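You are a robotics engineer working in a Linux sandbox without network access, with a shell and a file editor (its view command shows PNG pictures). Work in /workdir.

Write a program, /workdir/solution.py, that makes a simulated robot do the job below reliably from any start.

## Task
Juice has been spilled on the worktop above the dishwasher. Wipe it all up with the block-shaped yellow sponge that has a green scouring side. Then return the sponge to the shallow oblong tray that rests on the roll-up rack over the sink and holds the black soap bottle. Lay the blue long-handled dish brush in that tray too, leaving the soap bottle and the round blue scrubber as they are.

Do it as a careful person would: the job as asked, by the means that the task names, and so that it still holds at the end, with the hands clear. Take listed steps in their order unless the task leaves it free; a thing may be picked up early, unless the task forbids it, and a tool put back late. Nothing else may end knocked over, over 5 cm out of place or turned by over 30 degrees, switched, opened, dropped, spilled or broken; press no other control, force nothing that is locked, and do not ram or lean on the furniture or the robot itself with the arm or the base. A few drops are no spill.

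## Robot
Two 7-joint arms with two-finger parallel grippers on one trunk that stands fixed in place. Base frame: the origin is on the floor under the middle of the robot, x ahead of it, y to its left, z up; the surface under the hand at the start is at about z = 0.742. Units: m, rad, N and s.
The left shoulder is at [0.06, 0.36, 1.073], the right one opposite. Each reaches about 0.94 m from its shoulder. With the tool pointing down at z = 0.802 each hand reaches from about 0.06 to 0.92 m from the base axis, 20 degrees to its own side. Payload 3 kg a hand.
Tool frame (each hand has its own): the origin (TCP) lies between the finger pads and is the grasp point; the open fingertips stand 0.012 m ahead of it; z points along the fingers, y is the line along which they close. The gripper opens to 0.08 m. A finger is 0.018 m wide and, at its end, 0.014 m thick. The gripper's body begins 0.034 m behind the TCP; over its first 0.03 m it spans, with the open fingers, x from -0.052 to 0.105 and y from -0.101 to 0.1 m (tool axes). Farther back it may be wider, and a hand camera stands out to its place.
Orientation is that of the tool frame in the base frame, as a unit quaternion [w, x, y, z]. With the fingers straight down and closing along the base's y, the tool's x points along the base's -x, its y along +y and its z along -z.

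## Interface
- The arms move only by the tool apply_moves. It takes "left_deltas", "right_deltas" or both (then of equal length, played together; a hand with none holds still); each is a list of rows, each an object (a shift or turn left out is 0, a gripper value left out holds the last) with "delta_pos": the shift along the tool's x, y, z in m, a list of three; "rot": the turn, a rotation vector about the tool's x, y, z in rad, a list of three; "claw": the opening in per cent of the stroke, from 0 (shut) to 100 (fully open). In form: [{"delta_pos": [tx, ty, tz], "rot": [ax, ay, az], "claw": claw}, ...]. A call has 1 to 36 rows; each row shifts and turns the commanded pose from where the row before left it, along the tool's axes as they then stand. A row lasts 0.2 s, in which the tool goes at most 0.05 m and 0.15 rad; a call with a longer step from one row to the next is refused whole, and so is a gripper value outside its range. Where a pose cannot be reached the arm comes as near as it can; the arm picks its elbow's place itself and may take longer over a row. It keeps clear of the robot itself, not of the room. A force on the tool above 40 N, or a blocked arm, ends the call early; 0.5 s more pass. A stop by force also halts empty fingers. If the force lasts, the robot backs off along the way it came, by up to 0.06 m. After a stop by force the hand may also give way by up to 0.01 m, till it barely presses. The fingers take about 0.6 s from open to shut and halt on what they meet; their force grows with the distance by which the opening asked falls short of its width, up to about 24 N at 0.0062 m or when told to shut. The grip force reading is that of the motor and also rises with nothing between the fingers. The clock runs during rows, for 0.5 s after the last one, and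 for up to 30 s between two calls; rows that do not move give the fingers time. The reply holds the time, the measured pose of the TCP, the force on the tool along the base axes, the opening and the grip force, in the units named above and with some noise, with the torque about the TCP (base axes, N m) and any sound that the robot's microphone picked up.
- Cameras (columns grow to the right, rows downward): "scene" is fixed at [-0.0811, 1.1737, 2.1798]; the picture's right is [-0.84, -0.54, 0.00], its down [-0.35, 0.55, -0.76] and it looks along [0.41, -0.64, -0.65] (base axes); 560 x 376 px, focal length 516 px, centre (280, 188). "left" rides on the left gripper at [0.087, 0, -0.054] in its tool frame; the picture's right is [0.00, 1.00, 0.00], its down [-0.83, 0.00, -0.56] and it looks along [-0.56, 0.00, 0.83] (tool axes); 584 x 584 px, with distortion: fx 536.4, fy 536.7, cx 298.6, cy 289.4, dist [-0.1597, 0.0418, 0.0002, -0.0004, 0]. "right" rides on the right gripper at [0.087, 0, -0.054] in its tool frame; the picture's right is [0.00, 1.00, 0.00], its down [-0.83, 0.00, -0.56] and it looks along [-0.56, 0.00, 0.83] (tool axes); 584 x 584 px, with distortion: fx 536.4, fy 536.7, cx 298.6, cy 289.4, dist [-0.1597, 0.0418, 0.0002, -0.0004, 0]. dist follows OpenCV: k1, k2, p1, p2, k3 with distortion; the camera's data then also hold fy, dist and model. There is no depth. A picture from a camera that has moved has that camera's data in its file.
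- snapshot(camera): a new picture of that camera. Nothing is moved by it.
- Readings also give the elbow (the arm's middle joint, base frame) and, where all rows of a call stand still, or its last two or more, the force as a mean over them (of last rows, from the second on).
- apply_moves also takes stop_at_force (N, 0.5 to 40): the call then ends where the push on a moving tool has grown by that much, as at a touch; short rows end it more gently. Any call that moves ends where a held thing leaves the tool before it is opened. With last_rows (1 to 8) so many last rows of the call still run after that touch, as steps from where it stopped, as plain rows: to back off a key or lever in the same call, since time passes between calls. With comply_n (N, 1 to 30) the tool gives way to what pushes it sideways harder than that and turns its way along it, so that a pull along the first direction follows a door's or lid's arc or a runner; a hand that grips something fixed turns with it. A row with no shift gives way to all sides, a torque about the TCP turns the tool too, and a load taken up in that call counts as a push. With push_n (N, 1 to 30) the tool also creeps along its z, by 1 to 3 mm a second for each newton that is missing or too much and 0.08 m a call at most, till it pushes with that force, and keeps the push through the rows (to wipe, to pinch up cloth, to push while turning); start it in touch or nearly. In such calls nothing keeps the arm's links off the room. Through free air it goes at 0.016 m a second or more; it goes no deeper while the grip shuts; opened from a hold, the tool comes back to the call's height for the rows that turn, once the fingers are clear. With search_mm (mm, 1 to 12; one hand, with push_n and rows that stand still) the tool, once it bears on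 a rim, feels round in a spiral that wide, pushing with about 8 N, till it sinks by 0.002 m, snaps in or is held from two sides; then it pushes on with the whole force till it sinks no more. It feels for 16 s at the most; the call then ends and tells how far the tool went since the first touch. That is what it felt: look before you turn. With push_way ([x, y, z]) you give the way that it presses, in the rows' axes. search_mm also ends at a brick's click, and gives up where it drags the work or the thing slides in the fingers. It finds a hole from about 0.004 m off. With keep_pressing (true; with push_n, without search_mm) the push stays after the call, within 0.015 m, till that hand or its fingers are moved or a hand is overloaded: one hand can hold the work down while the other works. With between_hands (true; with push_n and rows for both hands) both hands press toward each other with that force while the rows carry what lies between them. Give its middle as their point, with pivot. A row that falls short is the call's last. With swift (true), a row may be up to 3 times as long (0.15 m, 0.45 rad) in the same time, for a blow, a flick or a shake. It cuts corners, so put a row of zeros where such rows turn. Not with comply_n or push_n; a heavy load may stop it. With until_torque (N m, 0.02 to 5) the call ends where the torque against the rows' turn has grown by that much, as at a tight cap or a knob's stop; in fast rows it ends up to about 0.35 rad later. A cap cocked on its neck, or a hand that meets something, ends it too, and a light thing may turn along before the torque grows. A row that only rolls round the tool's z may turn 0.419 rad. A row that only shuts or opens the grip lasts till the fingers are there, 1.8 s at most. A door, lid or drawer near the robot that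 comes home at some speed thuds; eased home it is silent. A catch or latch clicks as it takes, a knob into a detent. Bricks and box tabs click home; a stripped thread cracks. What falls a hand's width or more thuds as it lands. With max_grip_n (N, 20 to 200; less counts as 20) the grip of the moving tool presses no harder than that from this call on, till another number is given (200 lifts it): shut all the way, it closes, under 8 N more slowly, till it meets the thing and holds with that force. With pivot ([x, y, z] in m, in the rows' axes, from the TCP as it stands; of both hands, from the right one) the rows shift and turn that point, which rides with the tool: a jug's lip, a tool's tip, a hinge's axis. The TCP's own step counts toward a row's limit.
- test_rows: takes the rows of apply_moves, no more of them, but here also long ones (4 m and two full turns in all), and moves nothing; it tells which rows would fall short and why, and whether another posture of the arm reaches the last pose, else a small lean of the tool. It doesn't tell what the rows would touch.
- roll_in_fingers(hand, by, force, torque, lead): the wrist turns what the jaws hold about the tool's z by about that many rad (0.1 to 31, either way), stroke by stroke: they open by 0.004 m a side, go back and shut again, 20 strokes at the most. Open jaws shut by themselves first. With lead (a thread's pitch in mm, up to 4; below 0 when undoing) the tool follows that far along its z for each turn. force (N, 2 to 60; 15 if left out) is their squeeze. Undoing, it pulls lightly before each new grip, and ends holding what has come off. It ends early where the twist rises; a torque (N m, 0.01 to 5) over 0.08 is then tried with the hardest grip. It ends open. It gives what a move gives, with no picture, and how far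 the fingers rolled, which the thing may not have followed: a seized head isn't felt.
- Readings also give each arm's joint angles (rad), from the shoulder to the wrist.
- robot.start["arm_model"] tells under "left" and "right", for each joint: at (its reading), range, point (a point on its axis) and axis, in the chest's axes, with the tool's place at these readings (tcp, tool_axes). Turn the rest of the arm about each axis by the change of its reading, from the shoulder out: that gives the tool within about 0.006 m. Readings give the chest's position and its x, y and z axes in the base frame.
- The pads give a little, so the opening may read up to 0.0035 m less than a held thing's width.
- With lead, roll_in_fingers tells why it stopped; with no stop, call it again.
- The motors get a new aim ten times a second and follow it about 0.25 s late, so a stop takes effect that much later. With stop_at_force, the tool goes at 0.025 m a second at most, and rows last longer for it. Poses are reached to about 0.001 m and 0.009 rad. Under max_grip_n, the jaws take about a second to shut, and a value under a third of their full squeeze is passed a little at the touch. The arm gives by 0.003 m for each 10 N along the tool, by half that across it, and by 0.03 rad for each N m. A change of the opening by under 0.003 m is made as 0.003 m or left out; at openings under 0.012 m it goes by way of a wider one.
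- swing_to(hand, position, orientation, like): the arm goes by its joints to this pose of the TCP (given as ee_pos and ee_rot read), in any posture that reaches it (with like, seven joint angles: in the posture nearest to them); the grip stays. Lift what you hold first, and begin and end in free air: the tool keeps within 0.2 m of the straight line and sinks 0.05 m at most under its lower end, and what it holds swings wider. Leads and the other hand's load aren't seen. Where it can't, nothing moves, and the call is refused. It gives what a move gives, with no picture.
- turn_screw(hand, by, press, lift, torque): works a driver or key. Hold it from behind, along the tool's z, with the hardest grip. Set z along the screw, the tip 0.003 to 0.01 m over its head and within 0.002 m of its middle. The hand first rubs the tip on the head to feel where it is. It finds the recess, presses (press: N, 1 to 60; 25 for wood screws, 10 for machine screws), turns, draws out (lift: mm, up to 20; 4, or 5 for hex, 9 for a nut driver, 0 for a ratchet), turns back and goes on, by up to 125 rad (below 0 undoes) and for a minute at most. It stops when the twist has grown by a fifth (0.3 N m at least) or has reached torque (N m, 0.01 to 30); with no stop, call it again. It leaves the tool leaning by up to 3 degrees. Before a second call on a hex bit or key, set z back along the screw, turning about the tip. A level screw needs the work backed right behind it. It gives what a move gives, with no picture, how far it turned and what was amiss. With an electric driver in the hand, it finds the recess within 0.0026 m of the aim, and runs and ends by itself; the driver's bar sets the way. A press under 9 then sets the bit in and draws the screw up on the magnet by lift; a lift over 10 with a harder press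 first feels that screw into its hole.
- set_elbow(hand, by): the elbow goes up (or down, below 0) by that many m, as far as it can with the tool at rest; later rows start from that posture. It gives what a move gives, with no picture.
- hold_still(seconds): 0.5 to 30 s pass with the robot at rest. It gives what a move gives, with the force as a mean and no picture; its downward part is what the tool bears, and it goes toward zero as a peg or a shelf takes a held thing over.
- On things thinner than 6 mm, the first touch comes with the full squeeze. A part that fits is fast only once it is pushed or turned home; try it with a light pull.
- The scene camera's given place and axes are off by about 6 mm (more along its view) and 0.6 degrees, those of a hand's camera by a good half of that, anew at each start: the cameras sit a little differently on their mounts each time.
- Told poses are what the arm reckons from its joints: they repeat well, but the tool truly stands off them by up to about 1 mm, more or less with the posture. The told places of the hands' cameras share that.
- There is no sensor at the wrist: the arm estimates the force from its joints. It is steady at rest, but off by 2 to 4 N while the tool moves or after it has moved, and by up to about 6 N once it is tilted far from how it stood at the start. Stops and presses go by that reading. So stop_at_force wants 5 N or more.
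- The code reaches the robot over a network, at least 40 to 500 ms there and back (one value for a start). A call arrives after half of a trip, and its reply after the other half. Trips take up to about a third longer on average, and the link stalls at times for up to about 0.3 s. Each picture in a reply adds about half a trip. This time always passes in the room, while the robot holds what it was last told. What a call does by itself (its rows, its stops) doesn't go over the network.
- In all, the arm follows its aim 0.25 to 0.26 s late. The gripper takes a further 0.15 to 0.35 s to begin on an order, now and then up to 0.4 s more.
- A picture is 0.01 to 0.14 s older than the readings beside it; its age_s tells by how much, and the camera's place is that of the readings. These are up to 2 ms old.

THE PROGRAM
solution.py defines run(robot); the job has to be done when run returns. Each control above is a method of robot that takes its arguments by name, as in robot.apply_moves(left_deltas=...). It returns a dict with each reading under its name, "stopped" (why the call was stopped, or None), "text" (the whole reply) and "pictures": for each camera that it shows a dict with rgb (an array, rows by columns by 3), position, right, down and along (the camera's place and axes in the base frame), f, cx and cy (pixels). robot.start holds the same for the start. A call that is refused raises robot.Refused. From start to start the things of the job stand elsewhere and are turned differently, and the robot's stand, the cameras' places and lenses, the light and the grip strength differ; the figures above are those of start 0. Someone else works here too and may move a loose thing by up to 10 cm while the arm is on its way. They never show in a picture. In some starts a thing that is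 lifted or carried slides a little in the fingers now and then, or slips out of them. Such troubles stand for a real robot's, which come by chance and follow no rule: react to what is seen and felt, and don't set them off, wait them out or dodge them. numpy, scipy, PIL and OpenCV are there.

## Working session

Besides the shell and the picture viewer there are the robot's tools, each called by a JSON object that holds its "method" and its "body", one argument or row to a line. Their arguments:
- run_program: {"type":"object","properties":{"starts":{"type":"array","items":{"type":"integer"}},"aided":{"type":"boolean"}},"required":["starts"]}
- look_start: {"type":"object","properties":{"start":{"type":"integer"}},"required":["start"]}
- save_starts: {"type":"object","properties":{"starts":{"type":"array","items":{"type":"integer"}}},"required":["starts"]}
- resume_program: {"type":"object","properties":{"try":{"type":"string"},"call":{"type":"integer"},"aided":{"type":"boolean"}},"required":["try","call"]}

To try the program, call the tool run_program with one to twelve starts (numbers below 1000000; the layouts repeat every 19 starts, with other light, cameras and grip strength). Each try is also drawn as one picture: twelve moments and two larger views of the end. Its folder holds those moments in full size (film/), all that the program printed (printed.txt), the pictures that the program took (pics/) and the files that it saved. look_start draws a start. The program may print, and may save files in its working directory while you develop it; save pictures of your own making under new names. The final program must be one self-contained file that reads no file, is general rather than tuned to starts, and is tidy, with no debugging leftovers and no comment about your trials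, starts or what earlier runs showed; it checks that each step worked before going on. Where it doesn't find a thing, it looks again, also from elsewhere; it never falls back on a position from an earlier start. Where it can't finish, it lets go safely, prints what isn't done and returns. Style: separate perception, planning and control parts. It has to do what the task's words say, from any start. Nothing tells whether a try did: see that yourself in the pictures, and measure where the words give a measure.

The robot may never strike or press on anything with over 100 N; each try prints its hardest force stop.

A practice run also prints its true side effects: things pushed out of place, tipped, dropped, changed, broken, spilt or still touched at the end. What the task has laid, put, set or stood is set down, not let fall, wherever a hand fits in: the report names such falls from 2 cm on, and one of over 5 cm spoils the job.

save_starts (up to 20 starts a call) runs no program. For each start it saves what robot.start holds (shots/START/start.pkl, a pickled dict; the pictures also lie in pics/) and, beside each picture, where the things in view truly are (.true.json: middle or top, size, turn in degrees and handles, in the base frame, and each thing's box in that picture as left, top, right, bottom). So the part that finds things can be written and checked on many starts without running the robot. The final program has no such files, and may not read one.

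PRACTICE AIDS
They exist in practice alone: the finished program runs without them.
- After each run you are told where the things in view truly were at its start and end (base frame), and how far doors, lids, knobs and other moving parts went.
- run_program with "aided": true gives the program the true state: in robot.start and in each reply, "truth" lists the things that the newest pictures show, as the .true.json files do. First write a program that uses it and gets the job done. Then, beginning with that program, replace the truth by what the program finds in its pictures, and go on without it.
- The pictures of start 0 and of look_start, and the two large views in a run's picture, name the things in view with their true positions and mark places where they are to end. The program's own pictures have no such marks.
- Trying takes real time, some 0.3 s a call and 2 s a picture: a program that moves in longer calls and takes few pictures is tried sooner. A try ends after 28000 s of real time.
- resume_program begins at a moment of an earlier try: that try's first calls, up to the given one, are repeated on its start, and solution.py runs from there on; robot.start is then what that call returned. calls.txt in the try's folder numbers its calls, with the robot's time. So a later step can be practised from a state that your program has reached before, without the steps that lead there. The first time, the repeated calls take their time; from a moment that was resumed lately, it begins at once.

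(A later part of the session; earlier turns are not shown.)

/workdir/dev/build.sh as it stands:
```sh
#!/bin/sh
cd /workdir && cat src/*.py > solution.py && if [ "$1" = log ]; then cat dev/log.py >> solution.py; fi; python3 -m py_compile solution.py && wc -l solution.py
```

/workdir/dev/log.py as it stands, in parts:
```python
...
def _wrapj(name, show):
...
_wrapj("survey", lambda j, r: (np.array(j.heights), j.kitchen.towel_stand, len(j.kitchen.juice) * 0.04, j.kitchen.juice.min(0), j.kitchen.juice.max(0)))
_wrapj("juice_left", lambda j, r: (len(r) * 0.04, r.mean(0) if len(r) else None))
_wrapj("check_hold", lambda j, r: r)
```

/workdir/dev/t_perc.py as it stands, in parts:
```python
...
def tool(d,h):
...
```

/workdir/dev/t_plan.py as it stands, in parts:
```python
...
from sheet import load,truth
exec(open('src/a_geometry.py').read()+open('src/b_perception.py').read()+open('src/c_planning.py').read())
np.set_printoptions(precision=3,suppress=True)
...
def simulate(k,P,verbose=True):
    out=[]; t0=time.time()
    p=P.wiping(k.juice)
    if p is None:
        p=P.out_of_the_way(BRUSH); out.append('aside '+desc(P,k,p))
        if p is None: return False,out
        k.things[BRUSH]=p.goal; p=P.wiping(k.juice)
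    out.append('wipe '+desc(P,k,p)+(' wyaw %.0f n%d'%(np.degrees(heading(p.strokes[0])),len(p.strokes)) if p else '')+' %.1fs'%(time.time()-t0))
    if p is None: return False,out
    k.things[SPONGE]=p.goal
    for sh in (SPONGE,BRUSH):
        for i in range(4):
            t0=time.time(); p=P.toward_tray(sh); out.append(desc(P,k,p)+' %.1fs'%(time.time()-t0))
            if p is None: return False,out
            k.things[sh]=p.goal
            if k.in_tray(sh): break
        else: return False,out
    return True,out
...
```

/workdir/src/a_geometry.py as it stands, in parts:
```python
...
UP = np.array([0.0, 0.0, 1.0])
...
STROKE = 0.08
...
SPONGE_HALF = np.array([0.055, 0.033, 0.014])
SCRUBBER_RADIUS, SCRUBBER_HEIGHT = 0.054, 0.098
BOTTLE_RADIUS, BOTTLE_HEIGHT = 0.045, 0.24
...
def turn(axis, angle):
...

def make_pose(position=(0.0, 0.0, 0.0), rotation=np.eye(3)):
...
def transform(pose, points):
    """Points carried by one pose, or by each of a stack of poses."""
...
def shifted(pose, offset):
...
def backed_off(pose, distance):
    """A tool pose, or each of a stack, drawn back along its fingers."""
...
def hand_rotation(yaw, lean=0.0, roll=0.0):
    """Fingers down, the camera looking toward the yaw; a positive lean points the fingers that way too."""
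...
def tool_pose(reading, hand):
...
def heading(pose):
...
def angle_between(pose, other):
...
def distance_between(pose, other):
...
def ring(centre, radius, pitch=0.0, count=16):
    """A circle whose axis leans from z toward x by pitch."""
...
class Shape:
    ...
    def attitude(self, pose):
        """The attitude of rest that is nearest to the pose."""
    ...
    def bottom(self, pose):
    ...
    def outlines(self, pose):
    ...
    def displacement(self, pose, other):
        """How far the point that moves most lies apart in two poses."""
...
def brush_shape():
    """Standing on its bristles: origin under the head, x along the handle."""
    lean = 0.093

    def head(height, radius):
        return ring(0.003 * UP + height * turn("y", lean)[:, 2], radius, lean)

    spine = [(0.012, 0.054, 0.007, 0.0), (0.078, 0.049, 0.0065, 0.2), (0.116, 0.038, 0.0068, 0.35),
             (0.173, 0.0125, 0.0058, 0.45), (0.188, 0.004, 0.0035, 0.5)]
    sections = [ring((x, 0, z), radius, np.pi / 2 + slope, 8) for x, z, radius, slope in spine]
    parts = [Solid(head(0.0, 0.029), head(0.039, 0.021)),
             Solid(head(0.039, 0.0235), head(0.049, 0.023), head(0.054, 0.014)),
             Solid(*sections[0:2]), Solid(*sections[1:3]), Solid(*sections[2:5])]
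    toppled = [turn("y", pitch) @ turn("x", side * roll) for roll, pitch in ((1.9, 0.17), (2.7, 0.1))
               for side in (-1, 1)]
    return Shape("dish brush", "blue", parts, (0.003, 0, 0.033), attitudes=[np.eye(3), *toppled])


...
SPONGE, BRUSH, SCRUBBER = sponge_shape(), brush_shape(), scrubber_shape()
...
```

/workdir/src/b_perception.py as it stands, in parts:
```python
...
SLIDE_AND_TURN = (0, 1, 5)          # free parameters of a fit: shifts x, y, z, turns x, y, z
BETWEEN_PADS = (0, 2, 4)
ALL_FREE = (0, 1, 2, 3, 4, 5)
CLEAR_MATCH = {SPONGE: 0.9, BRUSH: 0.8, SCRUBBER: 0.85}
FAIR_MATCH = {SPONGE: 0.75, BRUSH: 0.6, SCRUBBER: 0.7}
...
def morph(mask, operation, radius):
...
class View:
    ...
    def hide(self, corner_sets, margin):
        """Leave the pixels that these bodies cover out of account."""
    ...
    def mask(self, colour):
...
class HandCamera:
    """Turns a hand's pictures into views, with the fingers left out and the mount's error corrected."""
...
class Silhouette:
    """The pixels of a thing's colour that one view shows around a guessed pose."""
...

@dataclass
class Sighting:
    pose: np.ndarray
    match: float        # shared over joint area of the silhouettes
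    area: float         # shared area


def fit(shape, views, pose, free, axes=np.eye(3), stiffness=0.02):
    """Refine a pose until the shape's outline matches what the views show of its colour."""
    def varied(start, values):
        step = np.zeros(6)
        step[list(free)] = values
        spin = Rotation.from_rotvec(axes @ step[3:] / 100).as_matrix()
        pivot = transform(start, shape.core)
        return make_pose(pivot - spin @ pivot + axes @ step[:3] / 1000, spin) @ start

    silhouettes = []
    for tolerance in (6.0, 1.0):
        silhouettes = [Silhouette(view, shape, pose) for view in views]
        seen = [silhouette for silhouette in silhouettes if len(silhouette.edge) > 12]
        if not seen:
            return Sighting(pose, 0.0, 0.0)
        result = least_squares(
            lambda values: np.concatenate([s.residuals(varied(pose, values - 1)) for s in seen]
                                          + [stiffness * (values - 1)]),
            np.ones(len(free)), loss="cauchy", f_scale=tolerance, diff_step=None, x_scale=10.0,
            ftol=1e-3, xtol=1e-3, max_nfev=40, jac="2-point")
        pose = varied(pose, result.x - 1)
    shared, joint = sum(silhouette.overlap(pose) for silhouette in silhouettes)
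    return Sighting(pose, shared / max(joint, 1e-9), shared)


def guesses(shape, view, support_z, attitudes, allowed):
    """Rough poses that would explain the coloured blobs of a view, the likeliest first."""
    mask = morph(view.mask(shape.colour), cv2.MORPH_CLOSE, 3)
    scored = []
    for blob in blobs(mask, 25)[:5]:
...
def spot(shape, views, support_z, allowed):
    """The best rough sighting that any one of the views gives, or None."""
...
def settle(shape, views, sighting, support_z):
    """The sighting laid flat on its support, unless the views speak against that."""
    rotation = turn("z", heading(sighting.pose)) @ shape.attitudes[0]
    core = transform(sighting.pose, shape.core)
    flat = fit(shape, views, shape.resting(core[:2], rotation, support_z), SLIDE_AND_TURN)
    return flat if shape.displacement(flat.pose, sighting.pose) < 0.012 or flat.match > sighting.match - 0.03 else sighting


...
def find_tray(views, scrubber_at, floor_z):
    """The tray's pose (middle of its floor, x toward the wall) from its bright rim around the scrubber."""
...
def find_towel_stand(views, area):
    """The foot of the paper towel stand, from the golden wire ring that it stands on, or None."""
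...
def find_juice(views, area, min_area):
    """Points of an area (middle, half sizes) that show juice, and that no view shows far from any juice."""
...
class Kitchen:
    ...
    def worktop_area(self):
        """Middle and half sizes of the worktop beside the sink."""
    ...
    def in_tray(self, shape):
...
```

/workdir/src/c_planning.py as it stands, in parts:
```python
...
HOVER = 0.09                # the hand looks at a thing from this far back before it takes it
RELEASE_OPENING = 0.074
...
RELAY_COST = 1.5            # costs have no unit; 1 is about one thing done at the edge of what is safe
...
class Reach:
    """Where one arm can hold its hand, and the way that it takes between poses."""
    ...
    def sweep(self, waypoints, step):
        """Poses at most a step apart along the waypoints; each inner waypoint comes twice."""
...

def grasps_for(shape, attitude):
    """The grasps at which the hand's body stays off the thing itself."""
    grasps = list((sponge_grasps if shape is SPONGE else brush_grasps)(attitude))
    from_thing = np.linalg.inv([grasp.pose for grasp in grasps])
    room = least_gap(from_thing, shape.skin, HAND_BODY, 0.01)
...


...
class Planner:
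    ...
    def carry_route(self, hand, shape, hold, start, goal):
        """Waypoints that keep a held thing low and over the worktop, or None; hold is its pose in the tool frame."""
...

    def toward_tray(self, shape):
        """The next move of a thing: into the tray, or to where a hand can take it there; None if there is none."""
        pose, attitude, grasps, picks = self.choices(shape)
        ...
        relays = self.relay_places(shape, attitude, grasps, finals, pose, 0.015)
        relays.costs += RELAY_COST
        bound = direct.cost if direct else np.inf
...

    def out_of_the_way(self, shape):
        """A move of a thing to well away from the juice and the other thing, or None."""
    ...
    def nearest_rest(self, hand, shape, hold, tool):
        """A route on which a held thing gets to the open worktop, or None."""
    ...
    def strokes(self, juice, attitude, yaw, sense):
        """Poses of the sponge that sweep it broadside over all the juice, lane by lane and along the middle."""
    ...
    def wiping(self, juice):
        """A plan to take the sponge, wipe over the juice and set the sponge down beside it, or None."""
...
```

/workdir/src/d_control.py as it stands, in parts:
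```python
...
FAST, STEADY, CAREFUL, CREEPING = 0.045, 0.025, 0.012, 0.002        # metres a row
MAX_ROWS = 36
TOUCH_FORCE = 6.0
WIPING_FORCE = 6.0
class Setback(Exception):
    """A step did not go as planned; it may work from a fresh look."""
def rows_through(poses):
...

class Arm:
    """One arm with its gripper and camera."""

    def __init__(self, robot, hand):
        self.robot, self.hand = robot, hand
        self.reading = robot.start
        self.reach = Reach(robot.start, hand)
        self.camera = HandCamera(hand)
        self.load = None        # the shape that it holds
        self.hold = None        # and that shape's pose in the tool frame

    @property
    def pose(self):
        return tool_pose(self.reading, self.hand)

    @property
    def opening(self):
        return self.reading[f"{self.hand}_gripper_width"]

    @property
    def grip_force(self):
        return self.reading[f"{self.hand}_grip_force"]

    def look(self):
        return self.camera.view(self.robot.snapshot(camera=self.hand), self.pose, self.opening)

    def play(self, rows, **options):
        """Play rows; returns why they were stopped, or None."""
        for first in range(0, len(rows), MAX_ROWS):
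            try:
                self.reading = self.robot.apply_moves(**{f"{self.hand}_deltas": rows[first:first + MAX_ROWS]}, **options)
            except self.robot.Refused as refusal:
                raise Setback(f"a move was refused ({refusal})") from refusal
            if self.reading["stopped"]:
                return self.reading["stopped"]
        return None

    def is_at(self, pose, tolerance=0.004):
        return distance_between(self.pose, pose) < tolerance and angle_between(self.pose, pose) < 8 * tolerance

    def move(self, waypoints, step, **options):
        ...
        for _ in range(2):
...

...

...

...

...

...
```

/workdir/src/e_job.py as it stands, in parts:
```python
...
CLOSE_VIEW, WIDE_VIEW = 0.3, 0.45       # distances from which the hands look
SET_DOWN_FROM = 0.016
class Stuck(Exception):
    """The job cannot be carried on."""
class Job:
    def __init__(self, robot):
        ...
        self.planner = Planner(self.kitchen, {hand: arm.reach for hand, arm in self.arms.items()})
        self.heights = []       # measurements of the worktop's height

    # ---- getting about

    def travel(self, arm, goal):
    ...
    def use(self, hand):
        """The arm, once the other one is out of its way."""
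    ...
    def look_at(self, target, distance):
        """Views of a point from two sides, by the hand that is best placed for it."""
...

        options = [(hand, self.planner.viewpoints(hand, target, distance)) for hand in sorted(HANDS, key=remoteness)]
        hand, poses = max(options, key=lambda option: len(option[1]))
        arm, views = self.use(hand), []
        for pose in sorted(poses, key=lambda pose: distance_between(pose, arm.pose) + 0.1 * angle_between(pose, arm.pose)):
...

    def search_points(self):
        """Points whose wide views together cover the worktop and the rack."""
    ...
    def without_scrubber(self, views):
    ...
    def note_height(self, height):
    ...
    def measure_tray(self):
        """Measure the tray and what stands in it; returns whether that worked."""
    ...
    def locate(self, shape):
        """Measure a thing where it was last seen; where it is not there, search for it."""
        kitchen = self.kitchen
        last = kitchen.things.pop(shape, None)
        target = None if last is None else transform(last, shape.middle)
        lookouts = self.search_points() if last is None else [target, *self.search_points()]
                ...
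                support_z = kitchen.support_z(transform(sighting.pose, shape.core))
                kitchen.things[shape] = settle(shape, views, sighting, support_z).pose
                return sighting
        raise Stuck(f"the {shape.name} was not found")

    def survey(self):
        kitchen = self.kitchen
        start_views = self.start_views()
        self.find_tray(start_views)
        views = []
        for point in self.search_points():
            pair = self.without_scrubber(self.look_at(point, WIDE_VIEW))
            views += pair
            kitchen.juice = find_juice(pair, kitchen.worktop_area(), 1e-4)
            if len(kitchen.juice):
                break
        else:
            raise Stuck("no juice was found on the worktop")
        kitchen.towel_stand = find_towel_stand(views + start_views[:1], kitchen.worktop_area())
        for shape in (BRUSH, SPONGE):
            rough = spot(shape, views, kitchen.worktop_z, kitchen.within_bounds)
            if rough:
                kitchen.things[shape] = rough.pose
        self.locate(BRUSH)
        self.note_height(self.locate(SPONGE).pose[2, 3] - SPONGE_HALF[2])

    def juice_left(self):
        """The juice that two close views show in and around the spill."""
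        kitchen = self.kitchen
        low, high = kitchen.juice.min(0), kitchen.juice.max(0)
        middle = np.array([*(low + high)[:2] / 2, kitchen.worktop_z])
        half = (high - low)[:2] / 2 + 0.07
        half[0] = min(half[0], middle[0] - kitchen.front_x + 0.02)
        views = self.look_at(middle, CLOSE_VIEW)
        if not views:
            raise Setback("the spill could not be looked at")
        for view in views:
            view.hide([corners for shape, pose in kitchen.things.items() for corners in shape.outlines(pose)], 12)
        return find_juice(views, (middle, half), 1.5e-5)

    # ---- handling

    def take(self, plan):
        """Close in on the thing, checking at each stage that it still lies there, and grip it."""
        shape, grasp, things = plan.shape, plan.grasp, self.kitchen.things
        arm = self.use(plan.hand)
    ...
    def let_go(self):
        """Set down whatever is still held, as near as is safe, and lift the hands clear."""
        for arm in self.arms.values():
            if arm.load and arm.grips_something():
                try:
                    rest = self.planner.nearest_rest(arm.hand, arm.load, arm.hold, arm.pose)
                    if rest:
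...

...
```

View /workdir/out/m.png

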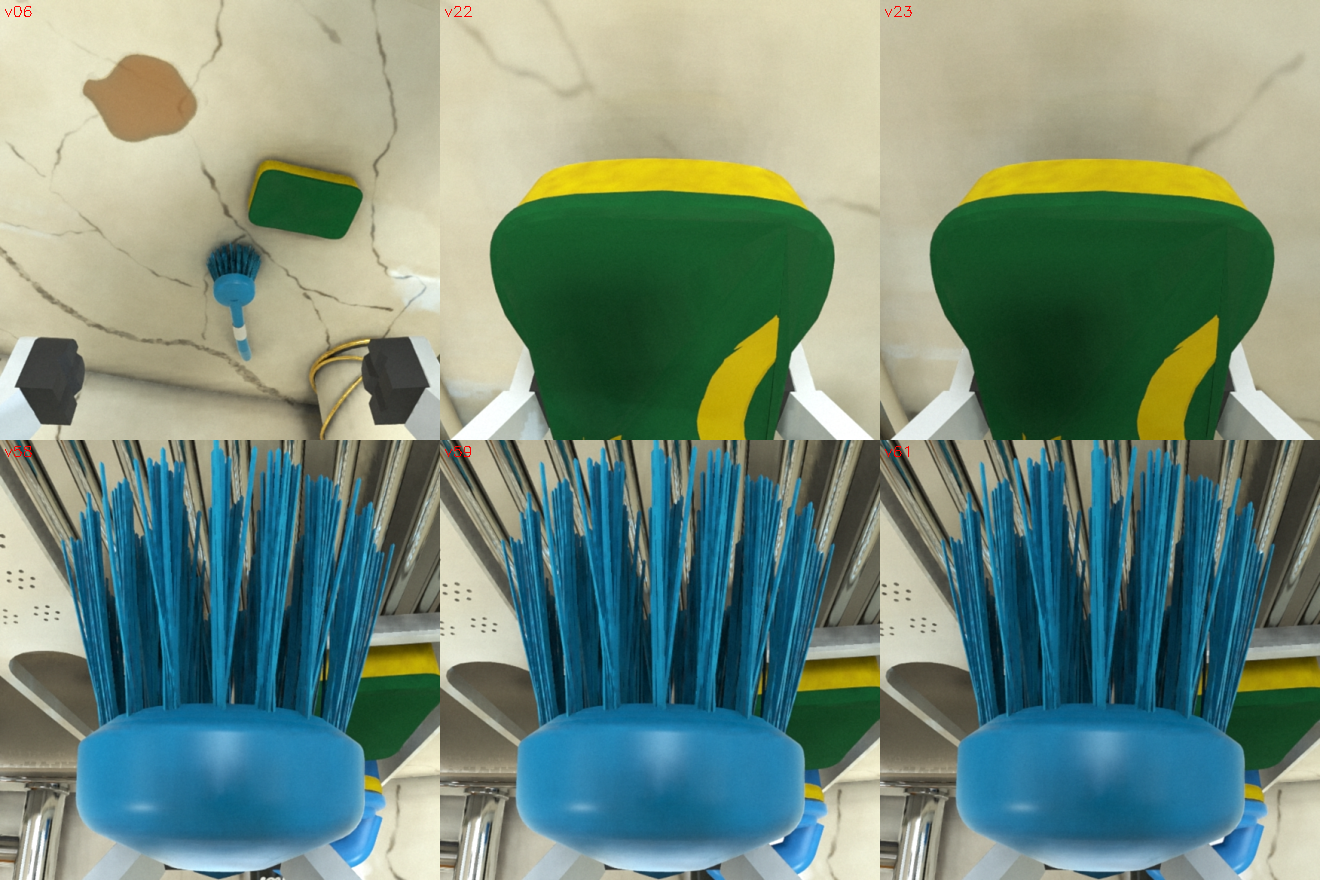

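```bash
cd /workdir; cp -r src src_v1; python3 - <<'E'
import re
def sub(path, old, new):
    s=open(path).read(); assert s.count(old)==1,(path,old,s.count(old)); open(path,'w').write(s.replace(old,new))
g='src/a_geometry.py'
sub(g,'''SCRUBBER_RADIUS, SCRUBBER_HEIGHT''' + ''' = 0.054, 0.098''','''BRUSH_HEAD_LEAN = 0.093
SCRUBBER_RADIUS, SCRUBBER_HEIGHT = 0.054, 0.098''')
sub(g,'''    lean = 0.093

    def head(height, radius):
        return ring(0.003 * UP + height * turn("y", lean)[:, 2], radius, lean)
''','''    def head(height, radius):
        return ring(0.003 * UP + height * turn("y", BRUSH_HEAD_LEAN)[:, 2], radius, BRUSH_HEAD_LEAN)
''')
sub(g,"((1.9, 0.17), (2.7, 0.1))","((1.63, 0.12), (2.7, 0.1))")

p='src/b_perception.py'
sub(p,"CLEAR_MATCH = {SPONGE: 0.9, BRUSH: 0.8, SCRUBBER: 0.85}","CLEAR_MATCH = {SPONGE: 0.9, BRUSH: 0.845, SCRUBBER: 0.85}")
sub(p,'''    rotation = turn("z", heading(sighting.pose)) @ shape.attitudes[0]
''','''    rotation = turn("z", heading(sighting.pose)) @ shape.attitude(sighting.pose)
''')
sub(p,'''    return flat if shape.displacement(flat.pose, sighting.pose) < 0.012 or flat.match > sighting.match - 0.03 else sighting
''','''    agrees = shape.displacement(flat.pose, sighting.pose) < 0.012 or flat.match > sighting.match - 0.03
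    return flat if agrees else sighting


class HoldWatch:
    """Follows a thing in the fingers: it keeps its place in the hand camera's picture unless it slides."""

    def __init__(self, shape, hold, view, tool):
        self.shape, self.hold = shape, hold
        self.seen = self.fitted(view, tool, hold)
        self.reference = Silhouette(view, shape, tool @ self.seen.pose)

    def fitted(self, view, tool, hold):
        sighting = fit(self.shape, [view], tool @ hold, BETWEEN_PADS, axes=tool[:3, :3], stiffness=0.2)
        return Sighting(np.linalg.inv(tool) @ sighting.pose, sighting.match, sighting.area)

    def update(self, view, tool):
        """Take in a new view; returns whether the thing has slid."""
        now = Silhouette(view, self.shape, tool @ self.seen.pose)
        changed = (now.mask ^ self.reference.mask) & view.visible & self.reference.view.visible
        if morph(changed, cv2.MORPH_OPEN, 6).sum() < 0.04 * self.reference.mask.sum():
            return False
        before, self.seen = self.seen, self.fitted(view, tool, self.seen.pose)
        self.reference = Silhouette(view, self.shape, tool @ self.seen.pose)
        hold, self.hold = self.hold, self.seen.pose @ np.linalg.inv(before.pose) @ self.hold
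        return self.shape.displacement(hold, self.hold) > 0.004
''')

c='src/c_planning.py'
s=open(c).read()
a=s.index('@dataclass\nclass Grasp:'); b=s.index('def grasps_for(')
s=s[:a]+'''@dataclass
class Grasp:
    pose: np.ndarray        # of the tool, in the thing's frame
    opening: float          # to ask of the fingers
    force: float            # the least with which they have to press
    cost: float


def sponge_grasps(attitude):
    """Across its width, squeezed just enough to wipe with it."""
    _, half_width, top = (SPONGE.corners @ attitude.T).max(0)
    for (depth, depth_cost), along, yaw, lean, roll in itertools.product(
            ((0.007, 0.0), (0.003, 0.3)), (0.0, -0.015, 0.015), (0.0, np.pi),
            np.arange(-2, 3) * 0.15, (0.0, -0.1, 0.1)):
        pose = make_pose(rotation=attitude.T) @ make_pose((along, 0, top - depth), hand_rotation(yaw, lean, roll))
        yield Grasp(pose, 1.3 * half_width, 4.0, depth_cost + 40 * abs(along) + 1.5 * abs(lean) + 8 * abs(roll))


def brush_grasps(attitude):
    """Best by its head, which gives the pads the most to bear on, or else by the thin round handle."""
    head, ways, leans = turn("y", BRUSH_HEAD_LEAN), (0.0, np.pi), np.arange(-5, 6) * 0.15
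    sites = [((0.007, 0, 0.046), head, np.arange(-3, 4) * 0.3, (0.0,), 0.044, 0.0),
             ((0.005, 0, 0.029), head @ turn("x", np.pi / 2), (0.0,), (0.0,), 0.054, 0.0),
             ((0.005, 0, 0.029), head @ turn("x", -np.pi / 2), (0.0,), (0.0,), 0.054, 0.0),
             ((0.005, 0, 0.02), head @ turn("x", np.pi), (-0.3, 0.0, 0.3), (0.0,), 0.046, 0.3),
             *(((x, 0, z) + 0.004 * attitude[2], attitude.T, (0.0,), np.arange(-3, 4) * 0.15, 0.012, cost)
               for x, z, cost in ((0.047, 0.049, 2.0), (0.07, 0.047, 2.0), (0.1, 0.04, 3.0)))]
    for point, frame, yaws, rolls, opening, cost in sites:
        for way, yaw, lean, roll in itertools.product(ways, yaws, leans, rolls):
            rotation = frame @ hand_rotation(way + yaw, lean, roll)
            tilt = np.arccos(np.clip(-attitude[2] @ rotation[:, 2], -1, 1))
            if tilt < 0.8:
                yield Grasp(make_pose(point, rotation), opening, 8.0, cost + 0.5 * abs(yaw) + 1.5 * tilt)


'''+s[b:]
open(c,'w').write(s)
sub(c,'''    def toward_tray(self, shape):
        """The next move of a thing: into the tray, or to where a hand can take it there; None if there is none."""''',
'''    def toward_tray(self, shape, moves_made):
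        """The next move of a thing: into the tray, or to where a hand can take it there; None if there is none."""''')
sub(c,"relays.costs += RELAY_COST","relays.costs += RELAY_COST * (1 + moves_made)")

d='src/d_control.py'
s=open(d).read()
a=s.index('class Arm:')
s=s[:a]+'''class Arm:
    """One arm with its gripper and camera."""

    def __init__(self, robot, hand):
        self.robot, self.hand = robot, hand
        self.reading = robot.start
        self.reach = Reach(robot.start, hand)
        self.camera = HandCamera(hand)
        self.load = None        # the HoldWatch of what it holds

    @property
    def pose(self):
        return tool_pose(self.reading, self.hand)

    @property
    def opening(self):
        return self.reading[f"{self.hand}_gripper_width"]

    @property
    def grip_force(self):
        return self.reading[f"{self.hand}_grip_force"]

    def grips_something(self):
        return self.opening > 0.005 and self.grip_force > 2.0

    def is_at(self, pose, tolerance=0.004):
        return distance_between(self.pose, pose) < tolerance and angle_between(self.pose, pose) < 8 * tolerance

    def look(self):
        return self.camera.view(self.robot.snapshot(camera=self.hand), self.pose, self.opening)

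    def play(self, rows, **options):
        """Play rows; returns why they were stopped, or None."""
        for first in range(0, len(rows), MAX_ROWS):
            batch = {f"{self.hand}_deltas": rows[first:first + MAX_ROWS]}
            try:
                self.reading = self.robot.apply_moves(**batch, **options)
            except self.robot.Refused as refusal:
                raise Setback(f"a move was refused ({refusal})") from refusal
            if self.reading["stopped"]:
                return self.reading["stopped"]
        return None

    def play_through(self, rows, **options):
        """Play rows that should meet nothing; returns False where they have to be taken up again.

        That is where a soft thing is reported lost although the fingers still press on it.
        """
        stopped = self.play(rows, **options)
        if stopped and not ("left the tool" in stopped and self.grips_something()):
            raise Setback(f"the {self.hand} arm was {stopped}")
        return not stopped

    def move(self, waypoints, step, **options):
        """Go through the waypoints and check the arrival."""
        for _ in range(4):
            rows = rows_through(self.reach.sweep([self.pose, *waypoints], step))
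            ended = self.play_through(rows + [{}], **options)
            if self.is_at(waypoints[-1]):
                return
            if ended and not self.is_at(waypoints[-1], 0.03):
                break
            waypoints = waypoints[-1:]
        raise Setback(f"the {self.hand} arm fell short")

    def lower(self, expected_drop):
        """Go down until something bears the hand; returns whether anything did.

        The force reading drifts while the arm moves, so a touch well above the expected height is tried again.
        """
        floor = shifted(self.pose, -(expected_drop + 0.012) * UP)
        for _ in range(4):
            before = self.pose[2, 3]
            rows = rows_through(self.reach.sweep([self.pose, floor], CREEPING))
            if not self.play(rows, stop_at_force=TOUCH_FORCE):
                return False
            if self.pose[2, 3] - floor[2, 3] < 0.016 or before - self.pose[2, 3] < 0.003:
                break
        return True

    def rub(self, target):
        """Slide to above or below the target point while pressing down."""
        for _ in range(4):
            to_tool = self.pose[:3, :3].T
            shift = to_tool @ ((target - self.pose[:3, 3]) * [1, 1, 0])
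            count = int(np.linalg.norm(shift) / CAREFUL) + 1
            rows = [{}] + [{"delta_pos": (shift / count).tolist()}] * count
            if self.play_through(rows, push_n=WIPING_FORCE, push_way=(to_tool @ -UP).tolist()):
                return
        raise Setback("a wiping stroke could not be finished")

    def back_off(self):
        """Draw the fingers back from what they stand around, as far as the arm reaches."""
        stages = backed_off(self.pose, 0.03), backed_off(self.pose, HOVER)
        self.play_through(rows_through(self.reach.sweep([self.pose, *stages], STEADY)) + [{}])

    def set_opening(self, opening):
        self.play([{"claw": 100 * opening / STROKE}])
        self.play([{}])

    def grip(self, opening, force):
        """Close to the opening, and on in small steps until the fingers press with the force."""
        for extra in (0.0, 0.004, 0.008, 0.012):
            self.set_opening(max(opening - extra, 0.0))
            if self.grip_force >= force:
                break
'''
open(d,'w').write(s)

e='src/e_job.py'
sub(e,'''        self.heights = []       # measurements of the worktop's height
''','''        self.heights = []       # measurements of the worktop's height
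        self.unsure = {SPONGE, BRUSH}       # things whose place has to be measured anew
        self.juice_left = None              # points at which juice was last seen
''')
sub(e,'''        last = kitchen.things.pop(shape, None)
''','''        last = kitchen.things.get(shape)
''')
sub(e,'''                kitchen.things[shape] = settle(shape, views, sighting, support_z).pose
''','''                kitchen.things[shape] = settle(shape, views, sighting, support_z).pose
                self.unsure.discard(shape)
''')
s=open(e).read()
a=s.index('    def survey(self):')
s=s[:a]+'''    def survey(self):
        """Find the tray, the spill, the brush and the sponge; returns whether all were found."""
        kitchen = self.kitchen
        start_views = self.start_views()
        self.find_tray(start_views)
        views = []
        for point in self.search_points():
            pair = self.without_scrubber(self.look_at(point, WIDE_VIEW))
            views += pair
            kitchen.juice = find_juice(pair, kitchen.worktop_area(), 1e-4)
            if len(kitchen.juice):
                break
        else:
            return False
        self.juice_left = kitchen.juice
        kitchen.towel_stand = find_towel_stand(views + start_views[:1], kitchen.worktop_area())
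        for shape in (BRUSH, SPONGE):
            rough = spot(shape, views, kitchen.worktop_z, kitchen.within_bounds)
            if rough:
                kitchen.things[shape] = rough.pose
        self.locate(BRUSH)
        self.note_height(self.locate(SPONGE).pose[2, 3] - SPONGE_HALF[2])
        return True

    def look_for_juice(self):
        """Note the juice that two close views show in and around the spill."""
        kitchen = self.kitchen
        low, high = kitchen.juice.min(0), kitchen.juice.max(0)
        middle = np.array([*(low + high)[:2] / 2, kitchen.worktop_z])
        half = (high - low)[:2] / 2 + 0.07
        half[0] = min(half[0], middle[0] - kitchen.front_x + 0.02)
        views = self.look_at(middle, CLOSE_VIEW)
        for view in views:
            view.hide([corners for shape, pose in kitchen.things.items() for corners in shape.outlines(pose)], 12)
        self.juice_left = find_juice(views, (middle, half), 1.5e-5)

    # ---- handling

    def confirm(self, arm, shape, tolerance):
        """The thing's pose as the nearing hand sees it, if it still lies where it lay."""
        known = self.kitchen.things[shape]
        sighting = fit(shape, self.without_scrubber([arm.look()]), known, SLIDE_AND_TURN, stiffness=0.2)
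        moved = np.linalg.norm(transform(sighting.pose - known, shape.core))
        if sighting.match < 0.5 or moved > tolerance or angle_between(sighting.pose, known) > 0.3:
            raise Setback(f"the {shape.name} is not where it was")
        return sighting.pose

    def take(self, plan):
        """Close in on the thing, checking on the way that it still lies there, and grip it."""
        shape, grasp, things = plan.shape, plan.grasp, self.kitchen.things
        arm = self.use(plan.hand)
        self.unsure.add(shape)
        self.travel(arm, backed_off(things[shape] @ grasp.pose, HOVER))
        things[shape] = self.confirm(arm, shape, 0.02)
        arm.move([backed_off(things[shape] @ grasp.pose, 0.035)], CAREFUL)
        self.confirm(arm, shape, 0.012)
        arm.move([things[shape] @ grasp.pose], CAREFUL, stop_at_force=10)
        arm.grip(grasp.opening, grasp.force)
        if not arm.grips_something():
            raise Setback(f"the fingers missed the {shape.name}")
        load = HoldWatch(shape, np.linalg.inv(grasp.pose), arm.look(), arm.pose)
        if load.seen.match < 0.4 or np.linalg.norm(transform(load.seen.pose - load.hold, shape.core)) > 0.015:
            raise Setback(f"the {shape.name} does not sit in the fingers as planned")
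        arm.load = load

    def has_slid(self, arm):
        slid = arm.load.update(arm.look(), arm.pose)
        if arm.load.seen.match < 0.4 or not arm.grips_something():
            raise Setback(f"the {arm.load.shape.name} has left the fingers")
        return slid

    def carry(self, arm, goal):
        """Bring the held thing to rest at the goal, without letting go."""
        load, route = arm.load, None
        for _ in range(16):
            if route is None:
                route = self.planner.carry_route(
                    arm.hand, load.shape, load.hold, arm.pose, goal @ np.linalg.inv(load.hold))
                if route is None:
                    raise Setback(f"no clear way to carry the {load.shape.name}")
                route = [*route[1:-1], shifted(route[-1], SET_DOWN_FROM * UP)]
            arm.move([route.pop(0)], STEADY)
            if self.has_slid(arm):
                route = None
            elif not route:
                if not arm.lower(SET_DOWN_FROM):
                    raise Setback(f"the {load.shape.name} met nothing to rest on")
                return
        raise Setback(f"the {load.shape.name} keeps sliding in the fingers")

    def release(self, arm):
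        if arm.load:
            self.kitchen.things[arm.load.shape] = arm.pose @ arm.load.hold
            arm.load = None
        if arm.opening < RELEASE_OPENING - 0.002:
            arm.set_opening(RELEASE_OPENING)
        arm.back_off()
        arm.set_opening(STROKE)

    def carry_out(self, plan):
        arm = self.arms[plan.hand]
        self.take(plan)
        if plan.strokes:
            self.carry(arm, plan.strokes[0])
            for stroke in plan.strokes[1:]:
                arm.rub((stroke @ np.linalg.inv(arm.load.hold))[:3, 3])
            self.has_slid(arm)
        self.carry(arm, plan.goal)
        self.release(arm)
        self.locate(plan.shape)

    def set_down_nearby(self, arm):
        load = arm.load
        try:
            rest = self.planner.nearest_rest(arm.hand, load.shape, load.hold, arm.pose)
            for waypoint in [*rest[1:-1], shifted(rest[-1], SET_DOWN_FROM * UP)] if rest else []:
                arm.move([waypoint], STEADY)
        except Setback as setback:
            print(f"while setting down: {setback}")
        if arm.grips_something():
            arm.lower(max(load.shape.bottom(arm.pose @ load.hold) - self.kitchen.worktop_z, 0.0) + 0.02)

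    def let_go(self):
        """Set down whatever is still held, as near as is safe, and lift the hands clear."""
        for arm in self.arms.values():
            if arm.load and arm.grips_something():
                self.set_down_nearby(arm)
            if arm.load or arm.opening < STROKE - 0.002 or arm.pose[2, 3] < self.kitchen.worktop_z + HOVER:
                self.release(arm)

    def persist(self, step, tries, complaint):
        """Repeat a step until it reports success; after a setback, let go and look afresh."""
        for _ in range(tries):
            try:
                self.let_go()
                if self.juice_left is not None:
                    for shape in list(self.unsure):
                        self.locate(shape)
                if step():
                    return
            except Setback as setback:
                print(f"trying again: {setback}")
        raise Stuck(complaint)

    # ---- the steps

    def wipe_up(self):
        def step():
            if len(self.juice_left):
                plan = self.planner.wiping(self.juice_left) or self.planner.out_of_the_way(BRUSH)
                if plan is None:
                    raise Stuck("there is no safe way to wipe")
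                self.carry_out(plan)
                if plan.strokes:
                    self.look_for_juice()
            return len(self.juice_left) == 0

        self.persist(step, 8, "the juice could not be wiped up")

    def put_in_tray(self, shape):
        kitchen, other, moves = self.kitchen, BRUSH if shape is SPONGE else SPONGE, []

        def step():
            if not kitchen.in_tray(shape):
                plan = self.planner.toward_tray(shape, moves.count(shape))
                if plan is None and other not in moves:
                    plan = self.planner.out_of_the_way(other)
                if plan is None:
                    raise Stuck(f"there is no safe way to move the {shape.name}")
                self.carry_out(plan)
                moves.append(plan.shape)
            return kitchen.in_tray(shape)

        self.persist(step, 10, f"the {shape.name} could not be laid in the tray")

    def inspect(self):
        """Look at the tray, what lies in it and the worktop once more."""
        if not self.measure_tray():
            return False
        self.locate(SPONGE)
        self.look_for_juice()
        return True

    def work(self):
        self.persist(self.survey, 3, "no juice was found on the worktop")
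        for _ in range(3):
            self.wipe_up()
            self.put_in_tray(SPONGE)
            self.put_in_tray(BRUSH)
            self.persist(self.inspect, 3, "the result could not be checked")
            if not self.undone():
                return

    def park(self):
        for arm in self.arms.values():
            self.travel(arm, arm.reach.parking)
        return True

    def undone(self):
        wiped = self.juice_left is not None and len(self.juice_left) == 0
        return ([] if wiped else ["wiping up the juice"]) + [
            f"laying the {shape.name} in the tray" for shape in (SPONGE, BRUSH)
            if shape in self.unsure or not self.kitchen.in_tray(shape)]


def run(robot):
    job = Job(robot)
    try:
        job.work()
    except Stuck as reason:
        print(f"giving up: {reason}")
    try:
        job.let_go()
        job.park()
    except Setback as setback:
        print(f"the hands could not be parked: {setback}")
    undone = job.undone()
    print("not done: " + "; ".join(undone) if undone else "done: the juice is wiped up, sponge and brush lie in the tray")
'''
open(e,'w').write(s)
sub(e,'''        hand, poses = max(options, key=lambda option: len(option[1]))
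''','''        hand, poses = max(options, key=lambda option: len(option[1]))
''')
sub(e,'''        for arm in self.arms.values():
            self.travel(arm, arm.reach.parking)
        return True
''','''        for arm in self.arms.values():
            self.travel(arm, arm.reach.parking)
''')
sub(e,'''        views = self.look_at(middle, CLOSE_VIEW)
        for view in views:
''','''        views = self.look_at(middle, CLOSE_VIEW)
        if not views:
            raise Setback("the spill could not be looked at")
        for view in views:
''')
sub('dev/t_plan.py',"P.toward_tray(sh)","P.toward_tray(sh,i)")
sub('dev/log.py','''_wrapj("juice_left", lambda j, r: (len(r) * 0.04, r.mean(0) if len(r) else None))
_wrapj("check_hold", lambda j, r: r)''','''_wrapj("look_for_juice", lambda j, r: (len(j.juice_left) * 0.04, j.juice_left.mean(0) if len(j.juice_left) else None))
_wrapj("has_slid", lambda j, r: r)
''')
E
dev/build.sh log; nproc; time (for s in "0 1 2 3 4" "5 6 7 8 9" "10 11 12 13 14" "15 16 17 18"; do python3 dev/t_plan.py $s > out/tp_${s%% *}.txt & done; wait); cat out/tp_0.txt out/tp_5.txt out/tp_10.txt out/tp_15.txt | grep -v "sponge" | cut -c1-150
```

```text
1646 solution.py
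2
0 True
   dish b l site [0.007 0.046] tilt [-0.   -0.21] yaw 0.4 -> TRAY [-0.136 -0.042] -5 cost 2.8 lvl 0.060 n6 4.0s
1 True
   dish b l site [0.007 0.046] tilt [-0.07 -0.39] yaw -0.2 -> TRAY [-0.139 -0.045] -5 cost 3.4 lvl 0.060 n5 3.7s
2 True
   dish b l site [0.007 0.046] tilt [-0.   -0.06] yaw 1.6 -> TRAY [-0.136 -0.042] -5 cost 2.3 lvl 0.060 n5 4.4s
3 True
   dish b l site [0.007 0.046] tilt [-0.07 -0.39] yaw -2.1 -> TRAY [-0.139 -0.045] -5 cost 3.6 lvl 0.060 n6 4.6s
4 True
   dish b l site [0.007 0.046] tilt [-0.   -0.06] yaw -0.9 -> TRAY [-0.136 -0.042] -5 cost 1.9 lvl 0.060 n6 3.1s
5 True
   dish b l site [0.007 0.046] tilt [-0.   -0.06] yaw -1.0 -> TRAY [-0.136 -0.042] -5 cost 2.4 lvl 0.060 n6 4.3s
6 True
   dish b l site [0.007 0.046] tilt [-0.   -0.51] yaw -0.1 -> top [0.619 0.068] 0 cost 5.0 lvl 0.030 n4 2.8s
   dish b r site [0.007 0.046] tilt [ 0.05 -0.07] yaw 0.6 -> TRAY [-0.136 -0.042] -3 cost 1.8 lvl 0.060 n5 3.9s
7 True
   dish b l site [0.007 0.046] tilt [ 0.   -0.09] yaw -0.2 -> top [0.679 0.017] 30 cost 4.3 lvl 0.030 n4 3.5s
   dish b r site [0.007 0.046] tilt [-0.   -0.06] yaw 0.5 -> TRAY [-0.136 -0.042] -3 cost 1.7 lvl 0.060 n6 3.9s
8 True
   dish b l site [0.007 0.046] tilt [-0.   -0.21] yaw 0.5 -> TRAY [-0.139 -0.045] -5 cost 3.0 lvl 0.060 n5 3.4s
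9 True
   dish b r site [0.007 0.046] tilt [ 0.03 -0.51] yaw 0.7 -> TRAY [-0.136 -0.042] -5 cost 3.3 lvl 0.060 n5 2.2s
10 True
   dish b r site [0.007 0.046] tilt [-0.   -0.06] yaw 1.0 -> TRAY [-0.136 -0.042] -3 cost 1.8 lvl 0.060 n6 4.2s
11 True
   dish b l site [0.07  0.051] tilt [ 0.3  -0.29] yaw -0.8 -> top [0.592 0.065] 90 cost 7.0 lvl 0.030 n4 2.8s
   dish b r site [0.007 0.046] tilt [ 0.   -0.06] yaw 1.6 -> TRAY [-0.136 -0.042] -3 cost 1.9 lvl 0.060 n5 3.7s
12 True
   dish b r site [0.007 0.046] tilt [-0.    0.39] yaw 2.5 -> TRAY [-0.136 -0.042] -3 cost 3.4 lvl 0.060 n6 4.5s
13 True
   dish b r site [0.007 0.046] tilt [ 0.05 -0.22] yaw 1.3 -> TRAY [-0.136 -0.042] -3 cost 2.3 lvl 0.060 n5 3.9s
14 True
   dish b r site [0.007 0.046] tilt [0.   0.06] yaw 1.3 -> TRAY [-0.139 -0.045] -5 cost 2.5 lvl 0.047 n6 2.2s
15 True
   dish b l site [0.007 0.046] tilt [ 0.   -0.51] yaw -0.2 -> top [0.619 0.068] 0 cost 4.7 lvl 0.030 n4 3.2s
   dish b r site [0.007 0.046] tilt [ 0.05 -0.07] yaw 0.6 -> TRAY [-0.136 -0.042] -3 cost 1.8 lvl 0.060 n5 3.3s
16 True
   dish b r site [0.007 0.046] tilt [-0.   -0.06] yaw 0.7 -> TRAY [-0.136 -0.042] -3 cost 1.8 lvl 0.047 n5 3.5s
17 True
   dish b r site [0.007 0.046] tilt [ 0.07 -0.24] yaw 0.6 -> TRAY [-0.136 -0.042] -3 cost 2.0 lvl 0.060 n6 4.5s
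18 True
   dish b l site [0.007 0.046] tilt [-0.07 -0.39] yaw 0.6 -> TRAY [-0.139 -0.045] -5 cost 3.5 lvl 0.060 n5 4.3s
real	1m13.109s
user	2m18.960s
sys	0m4.855s
```

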